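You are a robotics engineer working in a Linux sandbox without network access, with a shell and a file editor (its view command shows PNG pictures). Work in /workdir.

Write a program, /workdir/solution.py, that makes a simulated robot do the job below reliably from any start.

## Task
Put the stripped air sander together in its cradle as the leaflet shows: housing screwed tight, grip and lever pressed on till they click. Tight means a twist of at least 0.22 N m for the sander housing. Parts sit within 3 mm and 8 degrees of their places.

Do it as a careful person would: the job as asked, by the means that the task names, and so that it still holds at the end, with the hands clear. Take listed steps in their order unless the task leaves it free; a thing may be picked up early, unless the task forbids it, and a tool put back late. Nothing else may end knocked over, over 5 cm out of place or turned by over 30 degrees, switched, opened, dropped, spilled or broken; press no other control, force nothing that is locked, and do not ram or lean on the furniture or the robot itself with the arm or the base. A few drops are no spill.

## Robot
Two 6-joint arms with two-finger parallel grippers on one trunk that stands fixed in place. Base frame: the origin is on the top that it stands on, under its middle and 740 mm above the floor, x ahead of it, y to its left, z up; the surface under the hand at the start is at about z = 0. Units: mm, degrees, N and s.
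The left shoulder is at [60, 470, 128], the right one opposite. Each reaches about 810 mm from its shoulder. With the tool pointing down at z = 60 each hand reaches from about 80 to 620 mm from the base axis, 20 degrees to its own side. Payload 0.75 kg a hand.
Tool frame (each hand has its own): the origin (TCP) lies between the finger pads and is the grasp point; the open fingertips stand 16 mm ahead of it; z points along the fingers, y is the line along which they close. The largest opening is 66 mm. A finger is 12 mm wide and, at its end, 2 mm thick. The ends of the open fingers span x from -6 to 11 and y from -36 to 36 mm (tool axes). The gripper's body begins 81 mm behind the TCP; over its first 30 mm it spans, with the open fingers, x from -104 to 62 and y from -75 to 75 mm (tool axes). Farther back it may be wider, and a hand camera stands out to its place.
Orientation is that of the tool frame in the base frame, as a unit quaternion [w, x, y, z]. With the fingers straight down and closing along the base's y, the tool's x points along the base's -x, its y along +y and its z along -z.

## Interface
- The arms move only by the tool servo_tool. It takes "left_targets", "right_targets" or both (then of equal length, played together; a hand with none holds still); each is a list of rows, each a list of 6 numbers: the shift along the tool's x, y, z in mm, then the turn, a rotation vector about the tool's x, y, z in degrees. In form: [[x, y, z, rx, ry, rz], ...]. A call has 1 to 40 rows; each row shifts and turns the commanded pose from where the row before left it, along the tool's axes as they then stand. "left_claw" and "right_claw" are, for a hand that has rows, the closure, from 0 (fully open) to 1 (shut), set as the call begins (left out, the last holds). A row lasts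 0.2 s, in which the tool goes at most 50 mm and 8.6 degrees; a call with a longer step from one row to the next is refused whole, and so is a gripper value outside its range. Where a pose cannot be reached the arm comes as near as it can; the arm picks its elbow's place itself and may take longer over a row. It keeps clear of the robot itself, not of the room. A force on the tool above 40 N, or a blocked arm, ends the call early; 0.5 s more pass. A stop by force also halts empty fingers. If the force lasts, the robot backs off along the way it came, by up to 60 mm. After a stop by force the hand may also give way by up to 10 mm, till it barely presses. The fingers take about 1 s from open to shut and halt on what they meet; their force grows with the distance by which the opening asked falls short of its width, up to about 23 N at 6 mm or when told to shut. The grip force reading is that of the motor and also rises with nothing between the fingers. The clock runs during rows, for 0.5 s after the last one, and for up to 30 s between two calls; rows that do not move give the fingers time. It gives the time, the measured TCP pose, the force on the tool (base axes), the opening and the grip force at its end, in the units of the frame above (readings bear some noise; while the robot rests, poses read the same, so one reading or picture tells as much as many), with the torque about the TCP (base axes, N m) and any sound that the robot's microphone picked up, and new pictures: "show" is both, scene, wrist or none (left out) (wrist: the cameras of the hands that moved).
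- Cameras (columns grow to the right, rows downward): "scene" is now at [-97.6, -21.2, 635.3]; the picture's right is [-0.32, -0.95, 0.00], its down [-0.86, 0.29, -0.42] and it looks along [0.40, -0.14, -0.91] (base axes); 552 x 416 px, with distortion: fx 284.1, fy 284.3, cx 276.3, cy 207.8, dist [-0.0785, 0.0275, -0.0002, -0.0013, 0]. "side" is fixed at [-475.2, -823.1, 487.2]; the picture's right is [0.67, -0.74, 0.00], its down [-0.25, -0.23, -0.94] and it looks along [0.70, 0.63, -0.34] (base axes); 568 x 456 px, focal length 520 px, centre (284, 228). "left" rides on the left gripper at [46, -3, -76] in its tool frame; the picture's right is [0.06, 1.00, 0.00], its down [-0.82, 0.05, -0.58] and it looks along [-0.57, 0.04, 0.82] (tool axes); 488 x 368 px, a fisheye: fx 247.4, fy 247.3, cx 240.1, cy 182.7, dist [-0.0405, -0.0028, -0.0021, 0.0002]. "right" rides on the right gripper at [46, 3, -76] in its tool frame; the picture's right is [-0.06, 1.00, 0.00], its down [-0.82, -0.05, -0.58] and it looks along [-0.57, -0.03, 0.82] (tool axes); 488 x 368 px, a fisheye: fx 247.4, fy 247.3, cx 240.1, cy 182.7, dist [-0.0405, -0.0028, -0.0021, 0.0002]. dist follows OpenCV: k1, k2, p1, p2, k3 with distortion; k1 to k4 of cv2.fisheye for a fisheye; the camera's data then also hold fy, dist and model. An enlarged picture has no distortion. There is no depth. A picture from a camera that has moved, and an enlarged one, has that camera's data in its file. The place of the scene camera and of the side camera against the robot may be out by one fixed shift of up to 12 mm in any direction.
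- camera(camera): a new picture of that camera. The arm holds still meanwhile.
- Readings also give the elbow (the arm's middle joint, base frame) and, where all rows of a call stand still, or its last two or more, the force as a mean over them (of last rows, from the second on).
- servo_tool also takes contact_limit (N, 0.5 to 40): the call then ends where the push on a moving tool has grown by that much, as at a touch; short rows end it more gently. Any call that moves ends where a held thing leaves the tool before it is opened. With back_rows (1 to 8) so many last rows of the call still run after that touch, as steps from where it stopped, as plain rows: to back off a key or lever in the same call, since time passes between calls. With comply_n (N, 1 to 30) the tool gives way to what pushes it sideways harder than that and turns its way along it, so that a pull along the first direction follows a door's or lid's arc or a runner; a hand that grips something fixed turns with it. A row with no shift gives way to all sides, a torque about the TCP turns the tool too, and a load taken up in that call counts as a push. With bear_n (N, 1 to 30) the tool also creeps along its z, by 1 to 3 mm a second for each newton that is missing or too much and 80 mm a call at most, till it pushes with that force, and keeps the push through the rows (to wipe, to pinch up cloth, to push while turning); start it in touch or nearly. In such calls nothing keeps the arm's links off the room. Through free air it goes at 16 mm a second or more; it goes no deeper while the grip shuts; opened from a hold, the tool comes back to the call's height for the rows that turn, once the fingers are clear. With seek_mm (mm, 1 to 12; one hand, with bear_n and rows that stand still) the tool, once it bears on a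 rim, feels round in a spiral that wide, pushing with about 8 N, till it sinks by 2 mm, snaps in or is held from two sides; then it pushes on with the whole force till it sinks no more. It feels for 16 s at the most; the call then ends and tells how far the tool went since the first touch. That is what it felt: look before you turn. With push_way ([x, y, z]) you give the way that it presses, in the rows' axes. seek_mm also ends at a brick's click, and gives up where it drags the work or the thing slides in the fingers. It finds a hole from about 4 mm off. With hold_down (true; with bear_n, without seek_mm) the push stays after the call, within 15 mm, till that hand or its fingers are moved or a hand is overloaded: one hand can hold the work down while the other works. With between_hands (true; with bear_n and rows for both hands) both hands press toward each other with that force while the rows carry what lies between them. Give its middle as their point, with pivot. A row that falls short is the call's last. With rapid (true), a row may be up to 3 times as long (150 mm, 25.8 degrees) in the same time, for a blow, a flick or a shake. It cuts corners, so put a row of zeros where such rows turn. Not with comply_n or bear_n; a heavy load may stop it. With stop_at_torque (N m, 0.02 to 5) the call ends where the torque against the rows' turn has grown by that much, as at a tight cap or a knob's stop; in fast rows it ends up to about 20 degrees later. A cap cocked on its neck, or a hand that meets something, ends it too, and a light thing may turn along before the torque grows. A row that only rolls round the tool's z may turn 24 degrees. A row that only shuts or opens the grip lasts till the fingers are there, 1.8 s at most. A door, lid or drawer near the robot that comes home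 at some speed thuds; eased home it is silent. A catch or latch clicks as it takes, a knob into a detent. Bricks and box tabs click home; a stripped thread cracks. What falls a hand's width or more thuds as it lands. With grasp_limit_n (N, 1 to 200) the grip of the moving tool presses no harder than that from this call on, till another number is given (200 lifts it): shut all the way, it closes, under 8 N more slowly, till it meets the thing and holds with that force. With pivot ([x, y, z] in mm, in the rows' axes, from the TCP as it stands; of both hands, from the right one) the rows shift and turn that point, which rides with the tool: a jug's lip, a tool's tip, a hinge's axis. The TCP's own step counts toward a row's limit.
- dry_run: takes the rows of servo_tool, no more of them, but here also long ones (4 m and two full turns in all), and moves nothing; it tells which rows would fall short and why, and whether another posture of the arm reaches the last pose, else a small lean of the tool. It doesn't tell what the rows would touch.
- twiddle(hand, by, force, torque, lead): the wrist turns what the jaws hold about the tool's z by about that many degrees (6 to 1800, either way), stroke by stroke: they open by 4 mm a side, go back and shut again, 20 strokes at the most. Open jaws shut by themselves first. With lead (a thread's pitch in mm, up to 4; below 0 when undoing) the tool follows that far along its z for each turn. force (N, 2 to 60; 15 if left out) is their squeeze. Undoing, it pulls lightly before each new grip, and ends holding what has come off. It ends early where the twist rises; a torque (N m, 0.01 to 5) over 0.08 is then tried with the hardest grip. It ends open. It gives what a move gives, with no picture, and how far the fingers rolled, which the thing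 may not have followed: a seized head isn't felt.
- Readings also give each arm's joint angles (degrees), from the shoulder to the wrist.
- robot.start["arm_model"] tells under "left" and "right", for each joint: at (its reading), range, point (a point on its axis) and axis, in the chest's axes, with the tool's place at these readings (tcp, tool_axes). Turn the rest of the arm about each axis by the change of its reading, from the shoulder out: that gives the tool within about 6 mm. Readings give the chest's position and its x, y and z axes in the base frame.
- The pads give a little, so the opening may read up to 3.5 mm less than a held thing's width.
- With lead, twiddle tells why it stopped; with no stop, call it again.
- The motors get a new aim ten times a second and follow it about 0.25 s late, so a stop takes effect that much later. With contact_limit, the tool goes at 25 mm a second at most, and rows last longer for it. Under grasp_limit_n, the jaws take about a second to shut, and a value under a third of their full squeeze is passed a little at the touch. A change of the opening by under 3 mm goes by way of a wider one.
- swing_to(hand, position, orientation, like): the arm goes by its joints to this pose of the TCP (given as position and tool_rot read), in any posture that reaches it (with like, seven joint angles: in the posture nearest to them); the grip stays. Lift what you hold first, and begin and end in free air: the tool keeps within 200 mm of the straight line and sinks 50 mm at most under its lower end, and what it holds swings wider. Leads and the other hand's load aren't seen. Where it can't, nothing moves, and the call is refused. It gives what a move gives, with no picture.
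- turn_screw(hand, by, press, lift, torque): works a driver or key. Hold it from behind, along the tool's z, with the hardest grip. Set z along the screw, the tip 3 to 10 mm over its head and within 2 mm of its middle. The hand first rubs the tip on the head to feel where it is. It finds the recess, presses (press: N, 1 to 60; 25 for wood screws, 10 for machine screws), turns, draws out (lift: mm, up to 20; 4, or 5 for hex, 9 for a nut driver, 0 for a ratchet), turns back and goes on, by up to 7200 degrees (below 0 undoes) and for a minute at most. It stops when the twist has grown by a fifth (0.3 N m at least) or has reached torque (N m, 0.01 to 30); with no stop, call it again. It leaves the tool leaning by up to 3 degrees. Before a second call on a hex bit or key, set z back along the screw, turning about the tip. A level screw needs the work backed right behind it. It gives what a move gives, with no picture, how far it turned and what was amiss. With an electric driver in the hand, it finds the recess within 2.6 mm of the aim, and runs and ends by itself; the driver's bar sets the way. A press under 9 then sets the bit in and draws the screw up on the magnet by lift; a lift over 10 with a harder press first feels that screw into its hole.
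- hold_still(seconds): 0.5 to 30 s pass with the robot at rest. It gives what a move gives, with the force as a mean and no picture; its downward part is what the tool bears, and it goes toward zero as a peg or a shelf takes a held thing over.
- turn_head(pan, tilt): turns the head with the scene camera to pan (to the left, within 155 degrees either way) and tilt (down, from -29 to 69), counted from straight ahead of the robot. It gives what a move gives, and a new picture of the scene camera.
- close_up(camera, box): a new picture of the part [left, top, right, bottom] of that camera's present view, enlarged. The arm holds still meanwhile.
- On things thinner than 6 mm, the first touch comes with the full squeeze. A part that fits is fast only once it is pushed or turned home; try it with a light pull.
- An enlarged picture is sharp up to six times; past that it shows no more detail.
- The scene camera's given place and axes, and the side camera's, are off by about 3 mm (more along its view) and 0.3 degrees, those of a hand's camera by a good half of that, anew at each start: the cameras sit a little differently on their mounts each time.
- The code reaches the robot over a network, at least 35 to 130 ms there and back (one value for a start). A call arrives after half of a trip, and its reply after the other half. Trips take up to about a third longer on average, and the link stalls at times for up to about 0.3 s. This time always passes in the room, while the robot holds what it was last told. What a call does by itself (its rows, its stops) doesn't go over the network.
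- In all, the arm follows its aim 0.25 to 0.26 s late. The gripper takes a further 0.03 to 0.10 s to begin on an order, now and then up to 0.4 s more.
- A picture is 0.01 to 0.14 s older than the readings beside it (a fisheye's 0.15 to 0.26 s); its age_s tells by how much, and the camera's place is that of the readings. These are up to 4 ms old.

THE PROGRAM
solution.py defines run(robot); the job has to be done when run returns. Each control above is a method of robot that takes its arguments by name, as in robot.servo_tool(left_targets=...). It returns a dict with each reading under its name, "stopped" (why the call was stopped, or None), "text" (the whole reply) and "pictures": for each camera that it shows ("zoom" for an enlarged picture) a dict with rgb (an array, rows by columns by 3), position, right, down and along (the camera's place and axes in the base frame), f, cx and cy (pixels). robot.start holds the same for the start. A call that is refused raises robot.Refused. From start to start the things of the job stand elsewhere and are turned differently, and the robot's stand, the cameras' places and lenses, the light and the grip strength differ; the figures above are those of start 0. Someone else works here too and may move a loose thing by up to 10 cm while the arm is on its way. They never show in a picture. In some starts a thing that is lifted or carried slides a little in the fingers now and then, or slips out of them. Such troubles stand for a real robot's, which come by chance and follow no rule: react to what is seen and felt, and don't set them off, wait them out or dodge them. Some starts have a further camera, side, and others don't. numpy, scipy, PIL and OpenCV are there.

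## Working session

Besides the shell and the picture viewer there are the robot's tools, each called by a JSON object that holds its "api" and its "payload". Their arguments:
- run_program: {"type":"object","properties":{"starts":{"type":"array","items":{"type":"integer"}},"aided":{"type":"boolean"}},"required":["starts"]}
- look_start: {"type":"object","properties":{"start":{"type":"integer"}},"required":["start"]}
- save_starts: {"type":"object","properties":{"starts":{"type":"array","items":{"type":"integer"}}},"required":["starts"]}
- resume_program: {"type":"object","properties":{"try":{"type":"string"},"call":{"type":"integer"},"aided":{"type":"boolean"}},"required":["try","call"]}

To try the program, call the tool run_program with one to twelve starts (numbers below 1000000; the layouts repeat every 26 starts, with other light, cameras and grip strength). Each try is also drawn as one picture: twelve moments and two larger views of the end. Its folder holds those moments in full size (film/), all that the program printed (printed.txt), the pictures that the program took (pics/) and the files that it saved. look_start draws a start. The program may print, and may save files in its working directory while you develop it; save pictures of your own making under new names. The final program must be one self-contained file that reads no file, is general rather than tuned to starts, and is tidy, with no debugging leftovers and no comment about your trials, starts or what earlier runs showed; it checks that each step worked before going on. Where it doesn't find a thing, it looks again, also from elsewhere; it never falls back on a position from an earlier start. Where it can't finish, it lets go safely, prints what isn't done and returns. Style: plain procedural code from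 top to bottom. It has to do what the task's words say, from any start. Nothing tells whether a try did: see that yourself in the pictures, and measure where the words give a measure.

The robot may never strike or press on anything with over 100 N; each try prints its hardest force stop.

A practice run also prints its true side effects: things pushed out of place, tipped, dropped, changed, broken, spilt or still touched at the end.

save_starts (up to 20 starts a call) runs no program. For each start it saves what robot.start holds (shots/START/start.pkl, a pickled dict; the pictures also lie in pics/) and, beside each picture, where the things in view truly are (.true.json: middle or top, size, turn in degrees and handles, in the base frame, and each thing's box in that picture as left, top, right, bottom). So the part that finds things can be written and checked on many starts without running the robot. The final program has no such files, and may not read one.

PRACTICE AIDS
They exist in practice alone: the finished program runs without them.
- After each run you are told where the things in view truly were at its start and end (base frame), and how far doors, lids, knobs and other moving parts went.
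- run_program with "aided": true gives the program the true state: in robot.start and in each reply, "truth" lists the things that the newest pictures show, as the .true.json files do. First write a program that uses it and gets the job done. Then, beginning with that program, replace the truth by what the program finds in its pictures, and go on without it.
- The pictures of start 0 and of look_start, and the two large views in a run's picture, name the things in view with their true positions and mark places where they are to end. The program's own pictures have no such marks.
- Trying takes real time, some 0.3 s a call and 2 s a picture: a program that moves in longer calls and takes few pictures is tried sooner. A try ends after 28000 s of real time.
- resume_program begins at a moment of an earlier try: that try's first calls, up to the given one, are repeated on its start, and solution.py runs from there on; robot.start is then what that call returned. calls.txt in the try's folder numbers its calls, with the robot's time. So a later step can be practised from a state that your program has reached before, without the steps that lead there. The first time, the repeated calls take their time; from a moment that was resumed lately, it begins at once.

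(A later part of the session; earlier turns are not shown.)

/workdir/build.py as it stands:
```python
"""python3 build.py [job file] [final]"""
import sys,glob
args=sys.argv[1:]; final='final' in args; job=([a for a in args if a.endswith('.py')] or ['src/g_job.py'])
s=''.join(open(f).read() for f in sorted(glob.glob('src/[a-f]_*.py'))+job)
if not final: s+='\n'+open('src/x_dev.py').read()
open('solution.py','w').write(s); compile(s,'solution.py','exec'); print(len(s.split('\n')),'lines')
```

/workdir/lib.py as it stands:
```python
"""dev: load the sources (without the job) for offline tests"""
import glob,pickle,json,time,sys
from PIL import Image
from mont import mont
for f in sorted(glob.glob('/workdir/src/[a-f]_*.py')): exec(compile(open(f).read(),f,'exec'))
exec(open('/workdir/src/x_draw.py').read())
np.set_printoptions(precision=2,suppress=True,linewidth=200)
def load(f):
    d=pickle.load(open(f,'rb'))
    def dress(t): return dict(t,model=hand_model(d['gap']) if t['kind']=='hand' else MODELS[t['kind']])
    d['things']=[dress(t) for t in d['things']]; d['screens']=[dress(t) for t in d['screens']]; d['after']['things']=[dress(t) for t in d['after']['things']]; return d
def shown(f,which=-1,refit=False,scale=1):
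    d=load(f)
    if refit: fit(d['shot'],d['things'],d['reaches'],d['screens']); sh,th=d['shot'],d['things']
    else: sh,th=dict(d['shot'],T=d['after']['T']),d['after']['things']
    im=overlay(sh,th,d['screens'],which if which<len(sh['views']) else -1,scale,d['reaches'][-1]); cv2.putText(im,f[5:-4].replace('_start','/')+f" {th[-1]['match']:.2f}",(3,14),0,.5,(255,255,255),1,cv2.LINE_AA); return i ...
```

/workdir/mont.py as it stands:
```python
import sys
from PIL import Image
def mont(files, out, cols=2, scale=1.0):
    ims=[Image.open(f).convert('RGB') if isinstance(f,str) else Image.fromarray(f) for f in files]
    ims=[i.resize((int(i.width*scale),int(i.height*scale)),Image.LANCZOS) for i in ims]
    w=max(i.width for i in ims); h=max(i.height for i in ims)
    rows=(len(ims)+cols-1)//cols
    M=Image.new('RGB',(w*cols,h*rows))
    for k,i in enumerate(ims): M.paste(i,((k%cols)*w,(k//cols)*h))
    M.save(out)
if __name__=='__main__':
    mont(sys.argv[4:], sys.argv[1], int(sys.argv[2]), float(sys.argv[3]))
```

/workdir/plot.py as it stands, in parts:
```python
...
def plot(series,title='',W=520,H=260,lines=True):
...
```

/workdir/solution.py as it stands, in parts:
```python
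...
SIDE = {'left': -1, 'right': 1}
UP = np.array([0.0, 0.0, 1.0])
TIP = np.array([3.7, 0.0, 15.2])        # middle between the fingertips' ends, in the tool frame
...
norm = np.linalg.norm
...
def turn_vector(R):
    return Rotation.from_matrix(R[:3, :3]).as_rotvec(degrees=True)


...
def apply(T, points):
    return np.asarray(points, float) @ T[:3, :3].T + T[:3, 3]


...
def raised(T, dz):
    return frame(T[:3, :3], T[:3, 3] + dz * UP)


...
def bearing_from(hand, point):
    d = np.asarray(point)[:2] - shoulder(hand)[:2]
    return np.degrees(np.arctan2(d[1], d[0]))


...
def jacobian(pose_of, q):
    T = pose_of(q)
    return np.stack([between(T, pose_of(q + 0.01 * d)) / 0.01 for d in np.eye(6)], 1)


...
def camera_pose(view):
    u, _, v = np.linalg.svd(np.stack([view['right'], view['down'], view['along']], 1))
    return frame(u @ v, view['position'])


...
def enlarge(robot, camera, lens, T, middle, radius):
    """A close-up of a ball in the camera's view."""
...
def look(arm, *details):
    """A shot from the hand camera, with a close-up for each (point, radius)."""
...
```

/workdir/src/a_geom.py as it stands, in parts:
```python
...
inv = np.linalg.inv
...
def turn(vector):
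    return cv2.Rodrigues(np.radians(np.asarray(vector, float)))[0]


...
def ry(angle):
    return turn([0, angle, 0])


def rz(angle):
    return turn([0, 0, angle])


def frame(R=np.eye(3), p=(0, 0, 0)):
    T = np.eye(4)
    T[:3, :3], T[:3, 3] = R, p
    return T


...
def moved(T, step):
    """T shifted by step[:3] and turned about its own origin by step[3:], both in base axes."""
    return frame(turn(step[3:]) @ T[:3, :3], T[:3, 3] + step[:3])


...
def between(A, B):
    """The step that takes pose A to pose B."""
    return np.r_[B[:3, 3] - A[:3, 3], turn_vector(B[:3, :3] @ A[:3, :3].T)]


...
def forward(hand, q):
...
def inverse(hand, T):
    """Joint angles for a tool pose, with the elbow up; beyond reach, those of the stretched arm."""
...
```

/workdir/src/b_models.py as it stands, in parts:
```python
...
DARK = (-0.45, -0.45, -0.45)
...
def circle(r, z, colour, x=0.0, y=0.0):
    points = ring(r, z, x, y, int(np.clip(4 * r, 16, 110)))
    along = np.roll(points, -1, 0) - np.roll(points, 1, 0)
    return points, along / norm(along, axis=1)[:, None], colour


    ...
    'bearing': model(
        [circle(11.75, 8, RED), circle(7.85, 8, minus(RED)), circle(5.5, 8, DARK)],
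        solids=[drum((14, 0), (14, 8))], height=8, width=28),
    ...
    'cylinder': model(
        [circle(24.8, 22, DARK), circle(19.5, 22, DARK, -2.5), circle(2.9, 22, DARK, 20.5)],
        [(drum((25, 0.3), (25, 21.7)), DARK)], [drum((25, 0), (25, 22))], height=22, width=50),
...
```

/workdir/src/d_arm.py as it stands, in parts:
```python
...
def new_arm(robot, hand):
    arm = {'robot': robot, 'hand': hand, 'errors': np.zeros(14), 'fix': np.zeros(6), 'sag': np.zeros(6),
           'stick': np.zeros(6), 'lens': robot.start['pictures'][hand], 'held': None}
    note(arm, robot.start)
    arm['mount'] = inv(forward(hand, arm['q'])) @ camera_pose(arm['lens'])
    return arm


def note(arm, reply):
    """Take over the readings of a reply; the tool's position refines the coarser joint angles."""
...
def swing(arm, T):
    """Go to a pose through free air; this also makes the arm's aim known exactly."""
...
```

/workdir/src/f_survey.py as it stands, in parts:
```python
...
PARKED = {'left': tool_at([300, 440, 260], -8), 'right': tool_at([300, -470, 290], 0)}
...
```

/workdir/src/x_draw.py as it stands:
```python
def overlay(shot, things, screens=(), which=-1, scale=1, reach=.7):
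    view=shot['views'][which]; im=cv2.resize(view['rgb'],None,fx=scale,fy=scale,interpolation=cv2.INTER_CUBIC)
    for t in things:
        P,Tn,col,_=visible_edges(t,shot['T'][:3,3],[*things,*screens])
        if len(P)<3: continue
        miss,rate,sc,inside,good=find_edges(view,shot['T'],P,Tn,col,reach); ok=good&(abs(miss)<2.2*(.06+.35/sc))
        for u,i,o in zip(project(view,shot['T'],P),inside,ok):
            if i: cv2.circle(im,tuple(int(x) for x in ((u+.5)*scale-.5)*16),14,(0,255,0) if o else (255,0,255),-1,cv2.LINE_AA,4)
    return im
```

View /workdir/tmp/a.png

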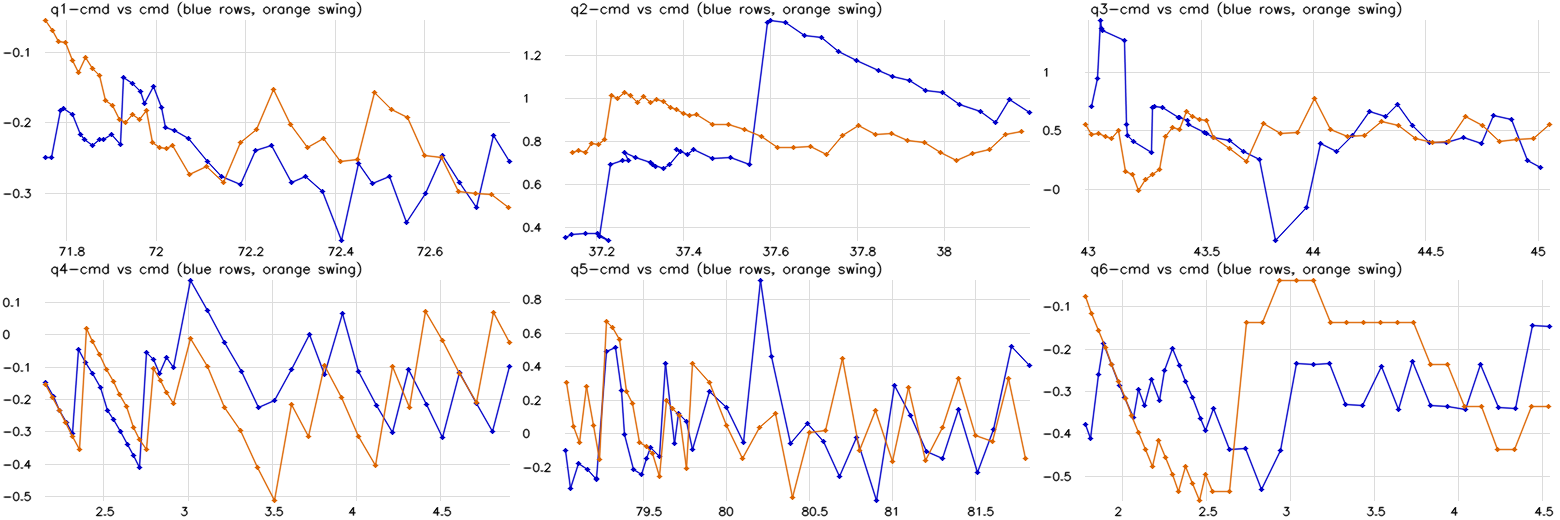

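```bash
cd /workdir && cat > t16.py <<'E'
from lib import *
L=pickle.load(open('runs/016_start0/log.pkl','rb'))
for s in (slice(0,40),slice(40,80)):
    D=L[s]
    Tm=[forward('left',l[2]) for l in D]; Tc=[l[1] for l in D]
    for k in range(1,40):
        dm=between(Tm[k-1],Tm[k]); dc=between(Tc[k-1],Tc[k]); e=between(Tc[k],Tm[k])
        print(k,'meas',dm,'cmd',dc,'err',e, Rotation.from_matrix(Tc[k][:3,:3]).as_quat().round(4).tolist()) if k<26 else 0
    print()
E
python3 t16.py
```

```text
1 meas [-0.17 -0.04 -1.76  0.1   0.04 -0.01] cmd [-0.36  0.06 -0.37  0.06  0.08  0.01] err [ 2.82  1.79 -9.46  1.03 -0.01 -0.09] [0.5636, 0.8059, -0.1232, 0.1328]
2 meas [-1.42  1.53 -3.87  0.69  0.29  0.1 ] cmd [-0.35  0.02 -0.46  0.07  0.08  0.02] err [  1.75   3.3  -12.87   1.65   0.21  -0.02] [0.5635, 0.8062, -0.1231, 0.1319]
3 meas [-0.08 -0.15  0.13 -0.02  0.03  0.08] cmd [-0.27  0.09 -0.38  0.07  0.08  0.01] err [  1.94   3.06 -12.36   1.56   0.17   0.05] [0.5634, 0.8064, -0.123, 0.131]
4 meas [-0.1  -0.08  0.1  -0.02 -0.   -0.01] cmd [-0.36  0.06 -0.37  0.07  0.08  0.02] err [  2.2    2.92 -11.9    1.47   0.08   0.02] [0.5633, 0.8066, -0.1229, 0.1301]
5 meas [-0.9  -0.23  0.   -0.08  0.28 -0.03] cmd [-0.39  0.15 -0.4   0.06  0.08  0.02] err [  1.7    2.54 -11.49   1.33   0.29  -0.03] [0.5631, 0.8069, -0.1228, 0.1293]
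6 meas [-0.19  0.47 -0.13  0.43  0.14 -0.03] cmd [-0.27  0.09 -0.37  0.07  0.08  0.01] err [  1.77   2.92 -11.25   1.69   0.36  -0.08] [0.5631, 0.8071, -0.1227, 0.1285]
7 meas [-0.11 -0.04  0.03  0.03  0.01 -0.01] cmd [-0.36  0.06 -0.37  0.07  0.08  0.02] err [  2.03   2.82 -10.85   1.66   0.29  -0.11] [0.5629, 0.8074, -0.1226, 0.1276]
8 meas [-0.   -0.83  0.21 -0.22 -0.03  0.08] cmd [-0.36  0.06 -0.37  0.06  0.08  0.01] err [  2.39   1.93 -10.27   1.38   0.18  -0.04] [0.5629, 0.8075, -0.1225, 0.1268]
9 meas [ 0.29 -0.82  0.11 -0.21 -0.1   0.01] cmd [-0.3   0.18 -0.41  0.07  0.08  0.02] err [ 2.98  0.93 -9.75  1.1   0.   -0.05] [0.5627, 0.8078, -0.1224, 0.1259]
10 meas [-0.44  0.37 -2.37  0.22  0.12  0.07] cmd [-0.36  0.06 -0.37  0.07  0.08  0.01] err [  2.91   1.24 -11.76   1.25   0.04   0.01] [0.5626, 0.808, -0.1223, 0.125]
11 meas [-0.08  0.07 -0.19  0.04  0.01 -0.01] cmd [-0.36  0.03 -0.46  0.07  0.08  0.02] err [  3.18   1.28 -11.49   1.22  -0.02  -0.02] [0.5625, 0.8082, -0.1222, 0.1242]
12 meas [-1.18  0.13 -0.2   0.13  0.08 -0.01] cmd [-0.27  0.1  -0.37  0.06  0.07  0.01] err [  2.27   1.31 -11.31   1.28  -0.02  -0.04] [0.5624, 0.8084, -0.1221, 0.1234]
13 meas [-0.2   0.23 -0.1   0.08  0.06  0.08] cmd [-0.4   0.15 -0.4   0.07  0.08  0.02] err [  2.47   1.39 -11.01   1.29  -0.03   0.02] [0.5623, 0.8087, -0.122, 0.1225]
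14 meas [-0.09 -0.01 -0.09  0.01  0.01 -0.01] cmd [-0.36  0.06 -0.36  0.07  0.08  0.01] err [  2.75   1.32 -10.74   1.24  -0.1   -0.  ] [0.5622, 0.8089, -0.1219, 0.1216]
15 meas [-1.82  1.44 -0.97  0.47  0.57 -0.07] cmd [-0.27  0.1  -0.37  0.06  0.08  0.02] err [  1.2    2.67 -11.35   1.65   0.39  -0.1 ] [0.562, 0.8091, -0.1218, 0.1208]
16 meas [ 0.02 -1.63 -0.22 -0.36 -0.1  -0.03] cmd [-0.37  0.06 -0.36  0.07  0.08  0.01] err [  1.58   0.97 -11.2    1.22   0.21  -0.13] [0.562, 0.8093, -0.1217, 0.12]
17 meas [-0.11  0.69 -0.3   0.2   0.06  0.  ] cmd [-0.4   0.15 -0.4   0.07  0.08  0.02] err [  1.87   1.51 -11.1    1.36   0.2   -0.15] [0.5618, 0.8096, -0.1216, 0.1191]
18 meas [-0.11 -0.02  0.   -0.02  0.09  0.01] cmd [-0.27  0.1  -0.37  0.07  0.08  0.01] err [  2.03   1.4  -10.73   1.27   0.21  -0.16] [0.5617, 0.8098, -0.1214, 0.1182]
19 meas [-0.01 -0.51 -0.18 -0.1   0.    0.09] cmd [-0.37  0.06 -0.36  0.06  0.08  0.02] err [  2.39   0.82 -10.55   1.1    0.14  -0.09] [0.5616, 0.81, -0.1214, 0.1174]
20 meas [-1.93  1.06 -0.69  0.35  0.5  -0.09] cmd [-0.79  0.24 -0.98  0.17  0.19  0.04] err [  1.25   1.64 -10.26   1.29   0.45  -0.23] [0.5613, 0.8106, -0.1211, 0.1153]
21 meas [-0.08 -0.12 -0.34  0.02  0.04  0.08] cmd [-0.89  0.21 -0.97  0.17  0.19  0.03] err [ 2.06  1.32 -9.64  1.14  0.3  -0.18] [0.5611, 0.8111, -0.1208, 0.1131]
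22 meas [ 0.   -0.38  0.01 -0.09 -0.03 -0.  ] cmd [-0.8   0.24 -0.97  0.17  0.19  0.04] err [ 2.86  0.7  -8.66  0.88  0.09 -0.22] [0.5607, 0.8116, -0.1205, 0.111]
23 meas [-0.8   1.18 -4.5   1.09  0.42  0.1 ] cmd [-0.9   0.21 -0.96  0.17  0.19  0.04] err [  2.96   1.67 -12.2    1.8    0.32  -0.17] [0.5604, 0.8122, -0.1202, 0.1089]
24 meas [-0.71 -0.43 -2.38  0.04  0.1   0.23] cmd [-0.84  0.34 -0.99  0.17  0.19  0.04] err [  3.09   0.9  -13.59   1.67   0.23   0.02] [0.5601, 0.8127, -0.1199, 0.1067]
25 meas [-0.87  0.03 -3.58  0.18  0.21  0.06] cmd [-0.81  0.28 -0.86  0.17  0.18  0.04] err [  3.04   0.65 -16.31   1.67   0.25   0.04] [0.5598, 0.8133, -0.1196, 0.1046]

1 meas [ 0.29 -0.86  0.33 -0.24 -0.08  0.01] cmd [-0.34  0.09 -0.39  0.07  0.08  0.01] err [  1.17   0.86 -10.93   1.27   0.18  -0.01] [0.5636, 0.806, -0.1232, 0.1327]
2 meas [ 0.03 -0.1  -0.19 -0.02 -0.01  0.  ] cmd [-0.34  0.09 -0.39  0.07  0.08  0.01] err [  1.54   0.68 -10.73   1.19   0.09  -0.02] [0.5635, 0.8062, -0.1231, 0.1319]
3 meas [-0.52  1.08 -1.06  0.41  0.14 -0.03] cmd [-0.34  0.09 -0.39  0.07  0.08  0.01] err [  1.37   1.67 -11.39   1.54   0.15  -0.07] [0.5634, 0.8064, -0.123, 0.131]
4 meas [ 0.3  -0.53  0.01 -0.15 -0.05  0.02] cmd [-0.34  0.09 -0.39  0.07  0.08  0.01] err [  2.     1.06 -10.99   1.32   0.02  -0.06] [0.5633, 0.8066, -0.1229, 0.1302]
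5 meas [ 0.13 -0.3  -0.84 -0.03 -0.01  0.01] cmd [-0.34  0.09 -0.39  0.07  0.08  0.01] err [  2.47   0.67 -11.44   1.23  -0.06  -0.07] [0.5632, 0.8069, -0.1228, 0.1293]
6 meas [-2.3   1.2  -1.19  0.6   0.62 -0.13] cmd [-0.34  0.09 -0.39  0.07  0.08  0.01] err [  0.51   1.78 -12.24   1.76   0.48  -0.22] [0.5631, 0.8071, -0.1227, 0.1285]
7 meas [0. 0. 0. 0. 0. 0.] cmd [-0.34  0.09 -0.39  0.07  0.08  0.01] err [  0.85   1.69 -11.86   1.7    0.41  -0.24] [0.563, 0.8073, -0.1226, 0.1276]
8 meas [ 0.08 -0.41  0.23 -0.09 -0.03 -0.  ] cmd [-0.34  0.09 -0.39  0.07  0.08  0.01] err [  1.26   1.2  -11.24   1.54   0.3   -0.25] [0.5628, 0.8075, -0.1225, 0.1268]
9 meas [ 0.41 -0.48 -0.49 -0.14 -0.05  0.03] cmd [-0.34  0.09 -0.39  0.07  0.08  0.01] err [  2.01   0.63 -11.34   1.34   0.17  -0.24] [0.5627, 0.8078, -0.1224, 0.1259]
10 meas [-0.11  0.07 -0.22  0.02  0.01 -0.01] cmd [-0.34  0.09 -0.39  0.07  0.08  0.01] err [  2.23   0.61 -11.17   1.3    0.11  -0.26] [0.5626, 0.808, -0.1223, 0.1251]
11 meas [ 0.21 -0.43 -0.75 -0.07  0.01  0.11] cmd [-0.34  0.09 -0.39  0.07  0.08  0.01] err [  2.78   0.08 -11.53   1.16   0.04  -0.17] [0.5625, 0.8082, -0.1222, 0.1242]
12 meas [-0.38  0.76 -1.81  0.29  0.1  -0.01] cmd [-0.34  0.09 -0.39  0.07  0.08  0.01] err [  2.73   0.76 -12.95   1.38   0.07  -0.19] [0.5624, 0.8084, -0.1221, 0.1234]
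13 meas [-0.26  0.19 -0.98  0.14  0.02 -0.02] cmd [-0.34  0.09 -0.39  0.07  0.08  0.01] err [  2.81   0.86 -13.54   1.45   0.01  -0.23] [0.5623, 0.8087, -0.122, 0.1225]
14 meas [ 0.01 -0.31  0.01 -0.08 -0.02 -0.  ] cmd [-0.34  0.09 -0.39  0.07  0.08  0.01] err [  3.16   0.46 -13.15   1.31  -0.09  -0.25] [0.5622, 0.8089, -0.1219, 0.1216]
15 meas [-0.98  1.93 -1.61  0.63  0.25  0.05] cmd [-0.34  0.09 -0.39  0.07  0.08  0.01] err [  2.51   2.29 -14.38   1.87   0.08  -0.23] [0.5621, 0.8091, -0.1218, 0.1208]
16 meas [-0.63 -0.28  0.1  -0.11  0.27 -0.01] cmd [-0.34  0.09 -0.39  0.07  0.08  0.01] err [  2.22   1.92 -13.89   1.69   0.27  -0.25] [0.5619, 0.8093, -0.1217, 0.1199]
17 meas [-0.09 -0.01 -0.    0.    0.   -0.01] cmd [-0.34  0.09 -0.38  0.07  0.08  0.01] err [  2.46   1.82 -13.51   1.63   0.2   -0.28] [0.5618, 0.8096, -0.1216, 0.1191]
18 meas [ 0.13 -0.86  0.11 -0.24 -0.04  0.09] cmd [-0.34  0.09 -0.38  0.07  0.08  0.01] err [  2.93   0.87 -13.02   1.32   0.08  -0.2 ] [0.5617, 0.8098, -0.1214, 0.1182]
19 meas [-0.81  1.7  -0.19  0.54  0.18 -0.05] cmd [-0.34  0.09 -0.38  0.07  0.08  0.01] err [  2.46   2.48 -12.82   1.79   0.18  -0.27] [0.5616, 0.81, -0.1213, 0.1174]
20 meas [-0.91 -0.37  0.29 -0.14  0.3   0.06] cmd [-0.85  0.24 -0.96  0.17  0.19  0.04] err [  2.39   1.87 -11.57   1.49   0.29  -0.25] [0.5613, 0.8105, -0.1211, 0.1153]
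21 meas [-0.33 -0.79  0.04 -0.18  0.12  0.43] cmd [-0.85  0.24 -0.95  0.17  0.19  0.04] err [  2.91   0.84 -10.58   1.14   0.22   0.14] [0.561, 0.8111, -0.1208, 0.1131]
22 meas [-0.27  0.68 -2.59  0.31  0.1   0.09] cmd [-0.85  0.24 -0.95  0.17  0.19  0.04] err [  3.49   1.28 -12.22   1.28   0.14   0.19] [0.5607, 0.8116, -0.1205, 0.111]
23 meas [-1.33  0.56 -0.3   0.25  0.18  0.08] cmd [-0.85  0.24 -0.95  0.17  0.19  0.04] err [  3.     1.6  -11.57   1.37   0.12   0.23] [0.5604, 0.8122, -0.1202, 0.1089]
24 meas [-0.75  0.63 -0.52  0.23  0.09  0.03] cmd [-0.85  0.25 -0.95  0.17  0.19  0.04] err [  3.1    1.98 -11.14   1.43   0.02   0.22] [0.5601, 0.8127, -0.1199, 0.1067]
25 meas [-0.8  -0.62 -2.26  0.    0.03  0.02] cmd [-0.85  0.25 -0.94  0.17  0.19  0.04] err [  3.15   1.11 -12.45   1.27  -0.13   0.21] [0.5598, 0.8132, -0.1196, 0.1046]
```

```bash
cd /workdir && cat > src/t_ik.py <<'E'
def run(robot):
    left,right=new_arm(robot,'left'),new_arm(robot,'right')
    swing(right,PARKED['right']); arm=left; LOG=[]
    def sw(told):
        x,y,z,w=Rotation.from_matrix(told[:3,:3]).as_quat()
        note(arm,robot.swing_to(hand='left',position=told[:3,3].tolist(),orientation=[w,x,y,z],like=np.insert(arm['q'],2,0).tolist()))
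    T0=frame(rz(-90)@ry(180-20),[60,-130,200])
    for name,step in(('y',[0,.15,0,0,0,0]),('rx',[0,0,0,-.04,0,0]),('x',[.15,0,0,0,0,0]),('ry',[0,0,0,0,.04,0])):
        step=np.array(step); sw(moved(T0,-50*step))
        for k in range(26):
            T=moved(T0,k*step); sw(T); LOG.append((name,T,arm['q'].copy()))
    for name,row in(('row x',[.2,0,0,0,0,0]),('row ry',[0,0,0,0,-.05,0])):
        row=np.array(row); T=T0@inv(frame(turn(40*row[3:]),40*row[:3])); sw(T)
        for k in range(26):
            r=row*(40 if k==0 else 1); T=T@frame(turn(r[3:]),r[:3]); note(arm,robot.servo_tool(left_targets=[r.tolist()])); LOG.append((name,T,arm['q'].copy()))
    pickle.dump(LOG,open('log.pkl','wb'))
E
python3 build.py src/t_ik.py
```

```text
792 lines
```

{"api": "run_program", "payload": {"starts": [0]}}

```text
start 0: the program ran to its end; ended at 131 s after 163 calls; force stops 0; side effects: none; picture: runs/017_start0/film.png
truly, at the start (base frame, mm): ball bearing middle [185.0, 88.0, 22.0], turned -105.0 degrees; ball bearing middle [205.0, 165.0, 22.0], turned -105.0 degrees; bronze end plate middle [226.0, 242.0, 23.0], turned -75.0 degrees; motor cylinder middle [283.0, 145.0, 29.0], turned -80.0 degrees; slotted rotor middle [262.0, 67.0, 29.0], turned -95.0 degrees; bronze end plate middle [303.0, 222.0, 23.0], turned -145.0 degrees; rotor vane middle [94.0, -171.0, 21.0], turned -122.0 degrees; sander housing middle [336.0, -309.0, 32.0], turned -68.0 degrees; palm grip middle [340.0, -458.0, 24.0], turned -84.0 degrees; paddle lever middle [272.0, -464.0, 36.0], turned -84.0 degrees; lever rest middle [310.0, -461.0, 28.0], turned -84.0 degrees; leaflet middle [550.0, -410.0, 133.0], turned -100.0 degrees; sander foot middle [220.0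, -87.0, 47.0], turned -90.0 degrees; vane holder middle [60.0, -225.0, 9.0], turned -122.0 degrees
truly, at the end (base frame, mm): ball bearing middle [185.0, 88.0, 22.0], turned -105.0 degrees; ball bearing middle [205.0, 165.0, 22.0], turned -105.0 degrees; bronze end plate middle [226.0, 242.0, 23.0], turned -75.0 degrees; motor cylinder middle [283.0, 145.0, 29.0], turned -80.0 degrees; slotted rotor middle [262.0, 67.0, 29.0], turned -95.0 degrees; bronze end plate middle [303.0, 222.0, 23.0], turned -145.0 degrees; rotor vane middle [94.0, -171.0, 21.0], turned -122.0 degrees; rotor vane middle [77.0, -198.0, 21.0], turned -122.0 degrees; sander housing middle [336.0, -309.0, 32.0], turned -68.0 degrees; palm grip middle [340.0, -458.0, 24.0], turned -84.0 degrees; paddle lever middle [272.0, -464.0, 36.0], turned -84.0 degrees; vane holder middle [60.0, -225.0, 9.0], turned -122.0 degrees; sander foot middle [220.0, -87.0, 47.0], turned -90.0 degrees; lever rest middle [310.0, -461.0, 28.0], turned -84.0 degrees; leaflet middle [550.0, -410.0, 133.0], turned -100.0 degrees; motor parts board middle [244.0, 155.0, 9.0], turned -105.0 degrees
real time 119 calls 163
-----------------------------------------------------------------------------------------------------------------------------------------------------------------------------------------------------------------------------------------------------------------------------------------------------------------------------------------------------------------------------------------------------------------------------------------------------------------------------------------------------------------------------------------------------------------------------------------------------------------------------------------------------------------------------------------------------------------------------------------------------------------------------------------------------------------------------------------------------------------------------------------------------------------------------------------------------------------------------------------------------------------------------------------------------------------------------------------------------------------------------------------------------------------------------------------------------------------------------------------------------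-------------------------------------------------------------------------------------------------------------------------------------------------------------------------------------------------------------------------------------------------------------------------------------------------------
```

```bash
cd /workdir && cat > t16.py <<'E'
from lib import *
from plot import plot
L=pickle.load(open('runs/017_start0/log.pkl','rb'))
ims=[]
for name in ('y','rx','x','ry','row x','row ry'):
    D=[l for l in L if l[0]==name]; Q=np.array([l[2] for l in D]); A=np.array([inverse('left',l[1]) for l in D])
    E=Q-A; ims.append(plot([(Q-Q[0])[:,j] for j in range(5)]+[(A-A[0])[:,2],(A-A[0])[:,4]],name+' q1 blue q2 or q3 gr q4 red q5 purple',lines=range(5)))
mont(ims,'tmp/a.png',3,1)
E
python3 t16.py
```

```text
(no output)
```

View /workdir/tmp/a.png

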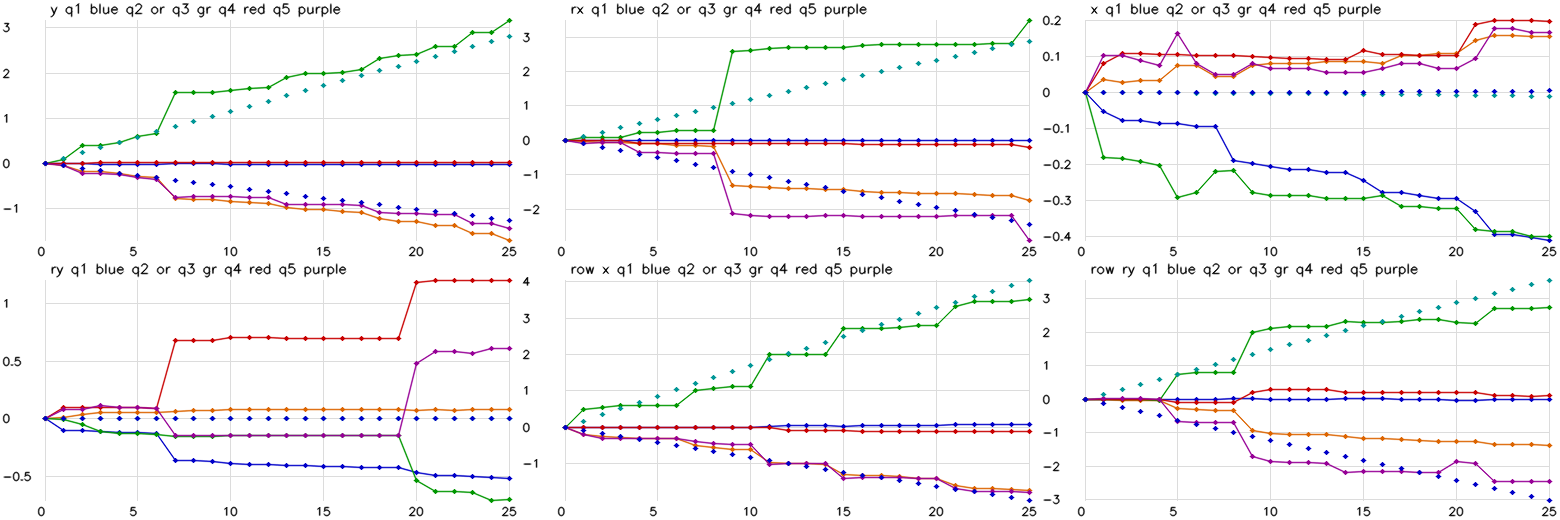

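```bash
cd /workdir && cat > t16.py <<'E'
from lib import *
L=pickle.load(open('runs/017_start0/log.pkl','rb'))
for name in ('y','rx','x','ry','row x','row ry'):
    D=[l for l in L if l[0]==name]; print(name, 'lag0',D[0][2]-inverse('left',D[0][1]))
    for k in range(1,26):
        dq=D[k][2]-D[k-1][2]
        if abs(dq).max()>.19: print('  ',k,dq,between(forward('left',D[k-1][2]),forward('left',D[k][2])),D[k][1][:3,3],'lag',D[k][2]-inverse('left',D[k][1]))
E
python3 t16.py; grep -n "" runs/017_start0/calls.txt | sed -n 2,8p
```

```text
y lag0 [ 0.06  2.59 -0.67 -0.01  0.69  0.1 ]
   2 [-0.01 -0.13  0.29 -0.   -0.19  0.  ] [ 0.09  0.16 -0.22 -0.03 -0.    0.01] [  60.  -129.7  200. ] lag [ 0.06  2.55 -0.51 -0.01  0.57  0.1 ]
   7 [ 0.02 -0.46  0.92  0.01 -0.4   0.  ] [-0.19  1.21 -0.47  0.06  0.01 -0.02] [  60.   -128.95  200.  ] lag [0.06 2.26 0.09 0.02 0.31 0.1 ]
   13 [-0.   -0.08  0.24 -0.   -0.16  0.  ] [ 0.    0.1  -0.48 -0.   -0.    0.  ] [  60.   -128.05  200.  ] lag [ 0.05  2.45 -0.25  0.02  0.45  0.1 ]
   18 [ 0.   -0.13  0.23 -0.   -0.15  0.  ] [ 0.    0.16  0.09 -0.05  0.    0.  ] [  60.  -127.3  200. ] lag [ 0.04  2.5  -0.4   0.01  0.53  0.1 ]
   23 [ 0.   -0.17  0.32  0.   -0.19  0.  ] [ 0.    0.28 -0.07 -0.03  0.    0.  ] [  60.   -126.55  200.  ] lag [ 0.03  2.47 -0.35  0.01  0.52 -0.  ]
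   25 [ 0.   -0.14  0.27  0.   -0.11  0.  ] [ 0.    0.41 -0.13  0.03  0.   -0.  ] [  60.   -126.25  200.  ] lag [ 0.03  2.44 -0.29  0.01  0.51 -0.  ]
rx lag0 [ 0.02  2.65 -0.77  0.01  0.94 -0.  ]
   4 [-0.   -0.04  0.14 -0.1  -0.29  0.  ] [ 0.4  -0.61 -0.15 -0.19 -0.1   0.02] [  60. -130.  200.] lag [ 0.01  2.8  -1.02 -0.1   0.98 -0.  ]
   9 [-0.   -1.15  2.29 -0.   -1.74  0.  ] [-0.    0.52 -0.27 -0.6  -0.   -0.  ] [  60. -130.  200.] lag [ 0.02  1.88  0.74 -0.09 -0.28 -0.  ]
   25 [ 0.01 -0.13  0.68 -0.1  -0.7   0.  ] [ 0.21 -0.6  -2.13 -0.15 -0.1   0.  ] [  60. -130.  200.] lag [ 0.02  2.38 -0.16 -0.2   0.48 -0.  ]
x lag0 [ 0.3   0.86  0.72 -0.1   0.19  0.3 ]
ry lag0 [ 0.43  1.04  0.63 -0.29  0.15  0.1 ]
   7 [-0.24  0.01 -0.02  0.59 -0.23 -0.2 ] [ 0.47 -0.82  0.3  -0.24  0.51 -0.07] [  60. -130.  200.] lag [ 0.16  1.1   0.48  0.09  0.01 -0.07]
   20 [-0.04 -0.01 -0.38  0.49  0.63  0.  ] [-1.24  1.23  1.8   0.23  0.47 -0.07] [  60. -130.  200.] lag [ 0.25  1.11  0.1   0.04  0.64 -0.01]
row x lag0 [-0.09  1.91  0.61  0.1  -0.15 -0.1 ]
   1 [-0.02 -0.21  0.5  -0.01 -0.2   0.  ] [ 0.19  0.69 -0.71  0.09 -0.    0.02] [  60.   -129.81  199.93] lag [-0.11  1.79  0.93  0.1  -0.26 -0.1 ]
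   7 [ 0.02 -0.2   0.4   0.01 -0.1   0.  ] [-0.19  0.79 -0.3   0.1   0.01 -0.02] [  60.   -128.68  199.52] lag [-0.08  2.01  0.42  0.11  0.04 -0.1 ]
   11 [ 0.01 -0.37  0.88  0.   -0.54  0.  ] [-0.09  0.62 -1.08 -0.03  0.   -0.01] [  60.   -127.93  199.25] lag [-0.08  1.88  0.77  0.11 -0.25 -0.1 ]
   15 [-0.02 -0.29  0.7  -0.01 -0.4   0.  ] [ 0.28  0.61 -0.89  0.01 -0.01  0.03] [  60.   -127.18  198.97] lag [-0.06  1.87  0.82  0.01 -0.32 -0.1 ]
   21 [ 0.02 -0.2   0.51  0.01 -0.29  0.  ] [-0.19  0.47 -0.8   0.02  0.01 -0.02] [  60.   -126.05  198.56] lag [-0.02  2.05  0.48 -0.01 -0.15 -0.1 ]
row ry lag0 [-0.01  2.34 -0.28 -0.1   0.64 -0.2 ]
   5 [ 0.01 -0.25  0.76 -0.1  -0.65  0.  ] [ 0.21 -0.21 -1.35 -0.15 -0.09  0.01] [  60. -130.  200.] lag [-0.01  2.44 -0.29 -0.2   0.59 -0.2 ]
   9 [-0.   -0.58  1.19  0.3  -1.03  0.  ] [-1.   -0.13 -0.19 -0.42  0.29 -0.05] [  60. -130.  200.] lag [-0.    2.1   0.37  0.1   0.04 -0.2 ]
   14 [ 0.03 -0.08  0.14 -0.09 -0.27  0.  ] [ 0.02 -0.48  0.23 -0.2  -0.09 -0.01] [  60. -130.  200.] lag [ 0.    2.25 -0.02  0.1   0.18 -0.2 ]
   20 [-0.02  0.   -0.09 -0.01  0.31  0.  ] [ 0.19  0.79  0.2   0.22 -0.01  0.02] [  60. -130.  200.] lag [-0.04  2.55 -0.86  0.09  1.19 -0.2 ]
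   22 [ 0.02 -0.08  0.45 -0.09 -0.56  0.  ] [ 0.12 -0.71 -1.37 -0.19 -0.09 -0.  ] [  60. -130.  200.] lag [-0.02  2.6  -0.73 -0.01  0.83 -0.2 ]
2:2 3.5 s swing_to
3:3 4.5 s swing_to
4:4 5.2 s swing_to
5:5 6.0 s swing_to
6:6 6.8 s swing_to
7:7 7.6 s swing_to
8:8 8.4 s swing_to
```

```bash
cd /workdir && cp -r src src_ctx2
cat > src/d_arm.py <<'E'
# ---------------------------------------------------------------- moving an arm
# An arm is a dict: 'q' are its joint readings, 'told' is the pose it was last told to hold.  Its
# joints sag and stick, so the two differ by an amount that depends on the way the arm came.

FINGERTIPS = frame(p=TIP)


class Stuck(Exception):
    """A step cannot be done."""


def new_arm(robot, hand):
    arm = {'robot': robot, 'hand': hand, 'errors': np.zeros(14), 'fix': np.zeros(6), 'lens': robot.start['pictures'][hand]}
    note(arm, robot.start)
    arm['mount'] = inv(forward(hand, arm['q'])) @ camera_pose(arm['lens'])
    return arm


def note(arm, reply):
    """Take over the readings of a reply; the tool's position refines the coarser joint angles."""
    hand = arm['hand']
    q = np.delete(np.array(reply[hand + '_joint angles'], float), 2)
    J = jacobian(lambda a: forward(hand, a), q)[:3]
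    miss = reply[hand + '_position'] - forward(hand, q)[:3, 3]
    arm['q'] = q + J.T @ np.linalg.solve(J @ J.T + 9 * np.eye(3), miss)
    arm['gap'] = reply[hand + '_finger_gap']
    return reply


def levers(q):
    """How far the wrist is out from the shoulder and from the elbow, level."""
    fore = 300 * np.sin(np.radians(q[1] + q[2]))
    return (ry(q[1]) @ [60, 0, 300])[0] + fore, fore


def joint_errors(errors, q):
    return errors[:6] + np.r_[0, errors[6:8] * np.array(levers(q)) / 400, 0, 0, 0]


def model_pose(hand, errors, q):
    return forward(hand, q + joint_errors(errors, q)) @ frame(turn(errors[11:14]), errors[8:11])


def tool_pose(arm, q=None):
    """Where the tool truly is: the calibrated model with the correction from the last look."""
    return moved(model_pose(arm['hand'], arm['errors'], arm['q'] if q is None else q), arm['fix'])


def joints_for(arm, T):
    errors = arm['errors']
    q = inverse(arm['hand'], moved(T, -arm['fix']) @ inv(frame(turn(errors[11:14]), errors[8:11])))
    return q - joint_errors(errors, q - errors[:6])


def command_for(arm, q, way=0):
    """The pose to command for joints that are to move up (1) or down (-1) to q, or to rest there (0)."""
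    out, fore = levers(q)
    sag = np.array([0, 0.0026 * out, 0.0016 * fore, 0, 0.1, 0])
    stick = np.array([0.3, 0.1 + 0.0013 * out, 0.42, 0.2, 0.15, 0.4])
    return forward(arm['hand'], q - sag + way * stick)


def as_read(arm, step, point=FINGERTIPS):
    """A true step of a point of the tool, as a step of the tool in the arm's own reckoning."""
    goal = moved(tool_pose(arm) @ point, np.asarray(step, float)) @ inv(point)
    return between(*(forward(arm['hand'], joints_for(arm, T)) for T in (tool_pose(arm), goal)))


def send(arm, commands, **options):
    """Play commanded poses, one a row where they are close enough."""
    hand, rows = arm['hand'], []
    for command in commands:
        start, whole = arm['told'], between(arm['told'], command)
        parts = int(max(norm(whole[:3]) / 48, norm(whole[3:]) / 8.4)) + 1
        for k in range(1, parts + 1):
            step = inv(arm['told']) @ moved(start, whole * k / parts)
            row = np.r_[step[:3, 3].round(1), turn_vector(step).round(2)]
            arm['told'] = arm['told'] @ frame(turn(row[3:]), row[:3])
            rows.append(row.tolist())
    for first in range(0, len(rows), 40):
        reply = note(arm, arm['robot'].servo_tool(**{hand + '_targets': rows[first:first + 40]}, **options))
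        if reply['stopped']:
            arm['told'] = command_for(arm, arm['q'])
            break
    return reply


def swing(arm, T):
    """Go to a pose through free air; this also makes the arm's command known exactly."""
    q = joints_for(arm, T)
    told = command_for(arm, q)
    x, y, z, w = Rotation.from_matrix(told[:3, :3]).as_quat()
    note(arm, arm['robot'].swing_to(hand=arm['hand'], position=told[:3, 3].tolist(), orientation=[w, x, y, z],
                                    like=np.insert(q, 2, 0).tolist()))
    arm['told'] = told


def move(arm, *poses, pace=30):
    """Take the fingertips along straight lines, at most about pace mm a row, easing in and out."""
    stops = [tool_pose(arm), *poses]
    angles = [arm['q']] + [joints_for(arm, T) for T in poses]
    tips = np.array([apply(T, TIP) for T in stops])
    lengths = np.maximum(norm(np.diff(tips, axis=0), axis=1), 4.5 * abs(np.diff(angles, axis=0)).max(1))
    ends = np.r_[0, np.cumsum(lengths + 1e-6)]
    count = int(1.3 * ends[-1] / pace) + 2
    t = np.arange(1, count + 1) / count
    commands, last = [], arm['q']
    for at in ends[-1] * (0.4 * t + 0.6 * t * t * (3 - 2 * t)):
        k = min(np.searchsorted(ends, at), len(poses))
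        share = (at - ends[k - 1]) / (ends[k] - ends[k - 1])
        R = tool_pose(arm, angles[k - 1] + share * (angles[k] - angles[k - 1]))[:3, :3]
        q = joints_for(arm, frame(R, tips[k - 1] + share * (tips[k] - tips[k - 1]) - R @ TIP))
        commands.append(command_for(arm, q, np.clip((q - last) / 0.05, -1, 1)))
        last = q
    return send(arm, commands + commands[-1:])


def shift(arm, offsets, **options):
    """Play shifts from the present command, one a row, without any turn."""
    axes = np.array([as_read(arm, 10 * d)[:3] / 10 for d in np.eye(6)[:3]])
    return send(arm, [moved(arm['told'], np.r_[offset @ axes, 0, 0, 0]) for offset in np.array(offsets, float)], **options)


def slide(arm, step, pace=5.0, **options):
    count = int(norm(step) / pace) + 1
    return shift(arm, np.outer(np.r_[1:count + 1, count] / count, step), **options)


def settle(arm, goal, point=FINGERTIPS, within=0.7, within_degrees=1.0, tries=7):
    """Bring a point of the tool to hover at goal.

    Each try comes in from the same side and from above, so the joints stick alike each time, and
    a descent from there runs straight.  The tool is turned no more than it has to be.
    """
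    aside = rz(bearing_from(arm['hand'], goal[:3, 3])) @ [0, 1, 0]
    approach = np.outer([9, 9, 0, 0, 0, 0, 0], aside) + np.outer([22, 24, 17, 9, 4, 1.5, 0], UP)
    q = joints_for(arm, raised(goal, 3) @ inv(point))
    aim = command_for(arm, q, np.sign(q - joints_for(arm, moved(goal, np.r_[3 * aside + 20 * UP, 0, 0, 0]) @ inv(point))))
    for k in range(tries):
        if send(arm, [moved(aim, np.r_[offset, 0, 0, 0]) for offset in approach])['stopped']:
            return False
        miss = between(tool_pose(arm) @ point, goal)
        level = norm(miss[3:]) < within_degrees * (1 + 0.25 * k)
        if level and norm(miss[:2]) < within * (1 + 0.1 * k) and -4 < miss[2] < 1.5:
            return True
        step = as_read(arm, np.r_[miss[:3] + UP, miss[3:] * (not level)], point) * (1 if k < 2 else 0.7)
        aim = moved(aim, np.r_[step[:3], step[3:] * (not level)])
    return False


def height(arm, point=FINGERTIPS):
    return (tool_pose(arm) @ point)[2, 3]


def lower(arm, z, point=FINGERTIPS, push=6.0):
    """Descend straight till a point of the tool is at height z; False if it is held up on the way."""
    spent, start = 0.0, height(arm, point)
    while (left := height(arm, point) - z) > 0.5:
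        if spent - (start - height(arm, point)) > push:
            return False
        step = min(max(left - 1.5, min(left, 1.5), 1.0), 14)
        if slide(arm, -step * UP, pace=min(4, 0.5 + step / 3))['stopped']:
            return False
        spent += step
    return True


def set_fingers(arm, opening, **options):
    closure = float(np.clip(1 - opening / 66.4, 0, 1)) if opening < 66 else 0.0
    return send(arm, [arm['told']] * int(3 + abs(opening - arm['gap']) / 16), **{arm['hand'] + '_claw': closure}, **options)


E
python3 - <<'E'
import re
s=open('/workdir/src/b_models.py').read()
s=s.replace("circle(5.5, 8, DARK)]","circle(5.85, 8, DARK)]")
s=s.replace("[circle(24.8, 22, DARK), circle(19.5","[circle(24.8, 22, None), circle(19.5")
open('/workdir/src/b_models.py','w').write(s)
E
cat > src/x_dev.py <<'E'
import pickle, time, base64, zlib
from PIL import Image
np.set_printoptions(precision=2,suppress=True,linewidth=200)
DEV=dict(n=0,calls=0,log=[],t=0,tag='')
_fit=fit
def slim(shot): return dict(shot,views=[{k:v for k,v in w.items() if isinstance(k,str)} for w in shot['views']])
def bare(t): return {k:v for k,v in t.items() if k!='model'}
def fit(shot,things,reaches,screens=()):
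    before=dict(shot=slim(shot),things=[bare(t) for t in things],reaches=reaches,screens=[bare(t) for t in screens],tag=DEV['tag'],gap=DEV.get('gap'),call=DEV['calls'])
    _fit(shot,things,reaches,screens)
    DEV['n']+=1; name=f"f{DEV['n']:03d}_{things[-1]['kind'].replace(' ','')}"
    before['after']=dict(T=shot['T'],things=[bare(t) for t in things]); pickle.dump(before,open(name+'.pkl','wb'))
    print(f"   [{name} c{DEV['calls']}]",between(before['shot']['T'],shot['T']) if shot['slack'].any() else '',*[f"{t['kind']} m{t['match']:.2f}/{t['seen']} {between(b['T'],t['T']) if t['slack'].any() else ''}" for t,b in zip(things,before['things'])])
_hand_model=hand_model
def hand_model(gap): DEV['gap']=gap; return _hand_model(gap)
_settle=settle
def settle(arm,goal,point=FINGERTIPS,*a,**k):
    c=DEV['calls']; DEV['watch']=(arm,goal,point,[]); ok=_settle(arm,goal,point,*a,**k); W=DEV.pop('watch')[3]
    print(f"   settle c{DEV['calls']} {ok}",*[w[:3].round(1) for w in W],W[-1][3:].round(1)); DEV['goal']=goal; return ok
_note=note
def note(arm,reply):
    r=_note(arm,reply)
    if 'watch' in DEV: a,g,p,W=DEV['watch']; W.append(between(g,tool_pose(a)@p))
    return r
_lower=lower
def lower(arm,z,point=FINGERTIPS,*a,**k):
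    g=DEV.get('goal',tool_pose(arm)@point); g=raised(g,z-g[2,3]); DEV['watch']=(arm,g,point,[]); ok=_lower(arm,z,point,*a,**k); W=DEV.pop('watch')[3]
    print(f"   lower to {z:.1f} c{DEV['calls']} {ok}",*[w[:3].round(1) for w in W],W[-1][3:].round(1) if W else '','F',DEV['last'].get(arm['hand']+'_force')); return ok
class Spy:
    def __init__(s,r): s.r=r; s.start=r.start; s.Refused=r.Refused
    def __getattr__(s,name):
        def call(**kw):
            DEV['calls']+=1; r=getattr(s.r,name)(**kw); DEV['t']=r.get('time_s',DEV['t'])
            if 'time_s' in r and 'left_force' in r: DEV['last']=r
            if 'truth' in r: DEV['truth']=r['truth']
            extra=[l for l in r['text'].split('\n') if not l.startswith(('time_s','left_','right_','chest','head pan','taken'))]
            if extra and name not in('camera','close_up'): print(f"   <{name} c{DEV['calls']}>",*extra,sep=' | ')
            return r
        return call
def snap(name,camera,point,radius):
    r=DEV['robot']; v=r.camera(camera=camera)['pictures'][camera]
    Image.fromarray(enlarge(r,camera,v,camera_pose(v),np.array(point,float),radius)['rgb']).save(name+'.png')
def keep(bench,k):
    def strip(a): return {x:(dict(y,rgb=y['rgb']*0) if x=='lens' else y) for x,y in a.items() if x!='robot'}
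    pickle.dump((k,DEV['calls'],{x:(strip(y) if x in SIDE else y) for x,y in bench.items() if x!='robot'}),open(f'state_{k}.pkl','wb')); print(f"== step {k} at call {DEV['calls']} t {DEV['t']}")
def wrap_step(k,f):
    def g(bench,*a):
        keep(bench,k); return f(bench,*a)
    return g
STEPS=[(s[0],wrap_step(k,s[1]),*s[2:]) for k,s in enumerate(STEPS)]
_prepare=prepare
def prepare(robot):
    global STEPS
    if RESUME is None: bench=_prepare(robot); k=0
    else:
        k,DEV['calls'],bench=pickle.loads(zlib.decompress(base64.b64decode(RESUME))); bench['robot']=robot; DEV['last']=robot.start
        for h in SIDE: bench[h]['robot']=robot
    STEPS[:]=[s for i,s in enumerate(STEPS) if i>=k and (ONLY is None or i in ONLY)]; return bench
_run=run
def run(robot):
    t0=time.time(); DEV['robot']=Spy(robot)
    try: _run(DEV['robot'])
    finally:
        print('real time',round(time.time()-t0),'calls',DEV['calls'])
E
cat > build.py <<'E'
"""python3 build.py [job.py ...] [final] [state.pkl] [only=1,2,3]"""
import sys,glob,base64,zlib,pickle
args=sys.argv[1:]; final='final' in args; extra=[a for a in args if a.endswith('.py')]
s=''.join(open(f).read() for f in sorted(glob.glob('src/[a-h]_*.py'))+extra)
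if not final:
    st=[a for a in args if a.endswith('.pkl')]; only=[a[5:] for a in args if a.startswith('only=')]
    s+='\nRESUME='+(repr(base64.b64encode(zlib.compress(open(st[0],'rb').read()))) if st else 'None')+'\nONLY='+(f'[{only[0]}]' if only else 'None')+'\n'+open('src/x_dev.py').read()
    if st: print('resume at call',pickle.load(open(st[0],'rb'))[1])
open('solution.py','w').write(s); compile(s,'solution.py','exec'); print(len(s.split('\n')),'lines')
E
```

```text
(no output)
```

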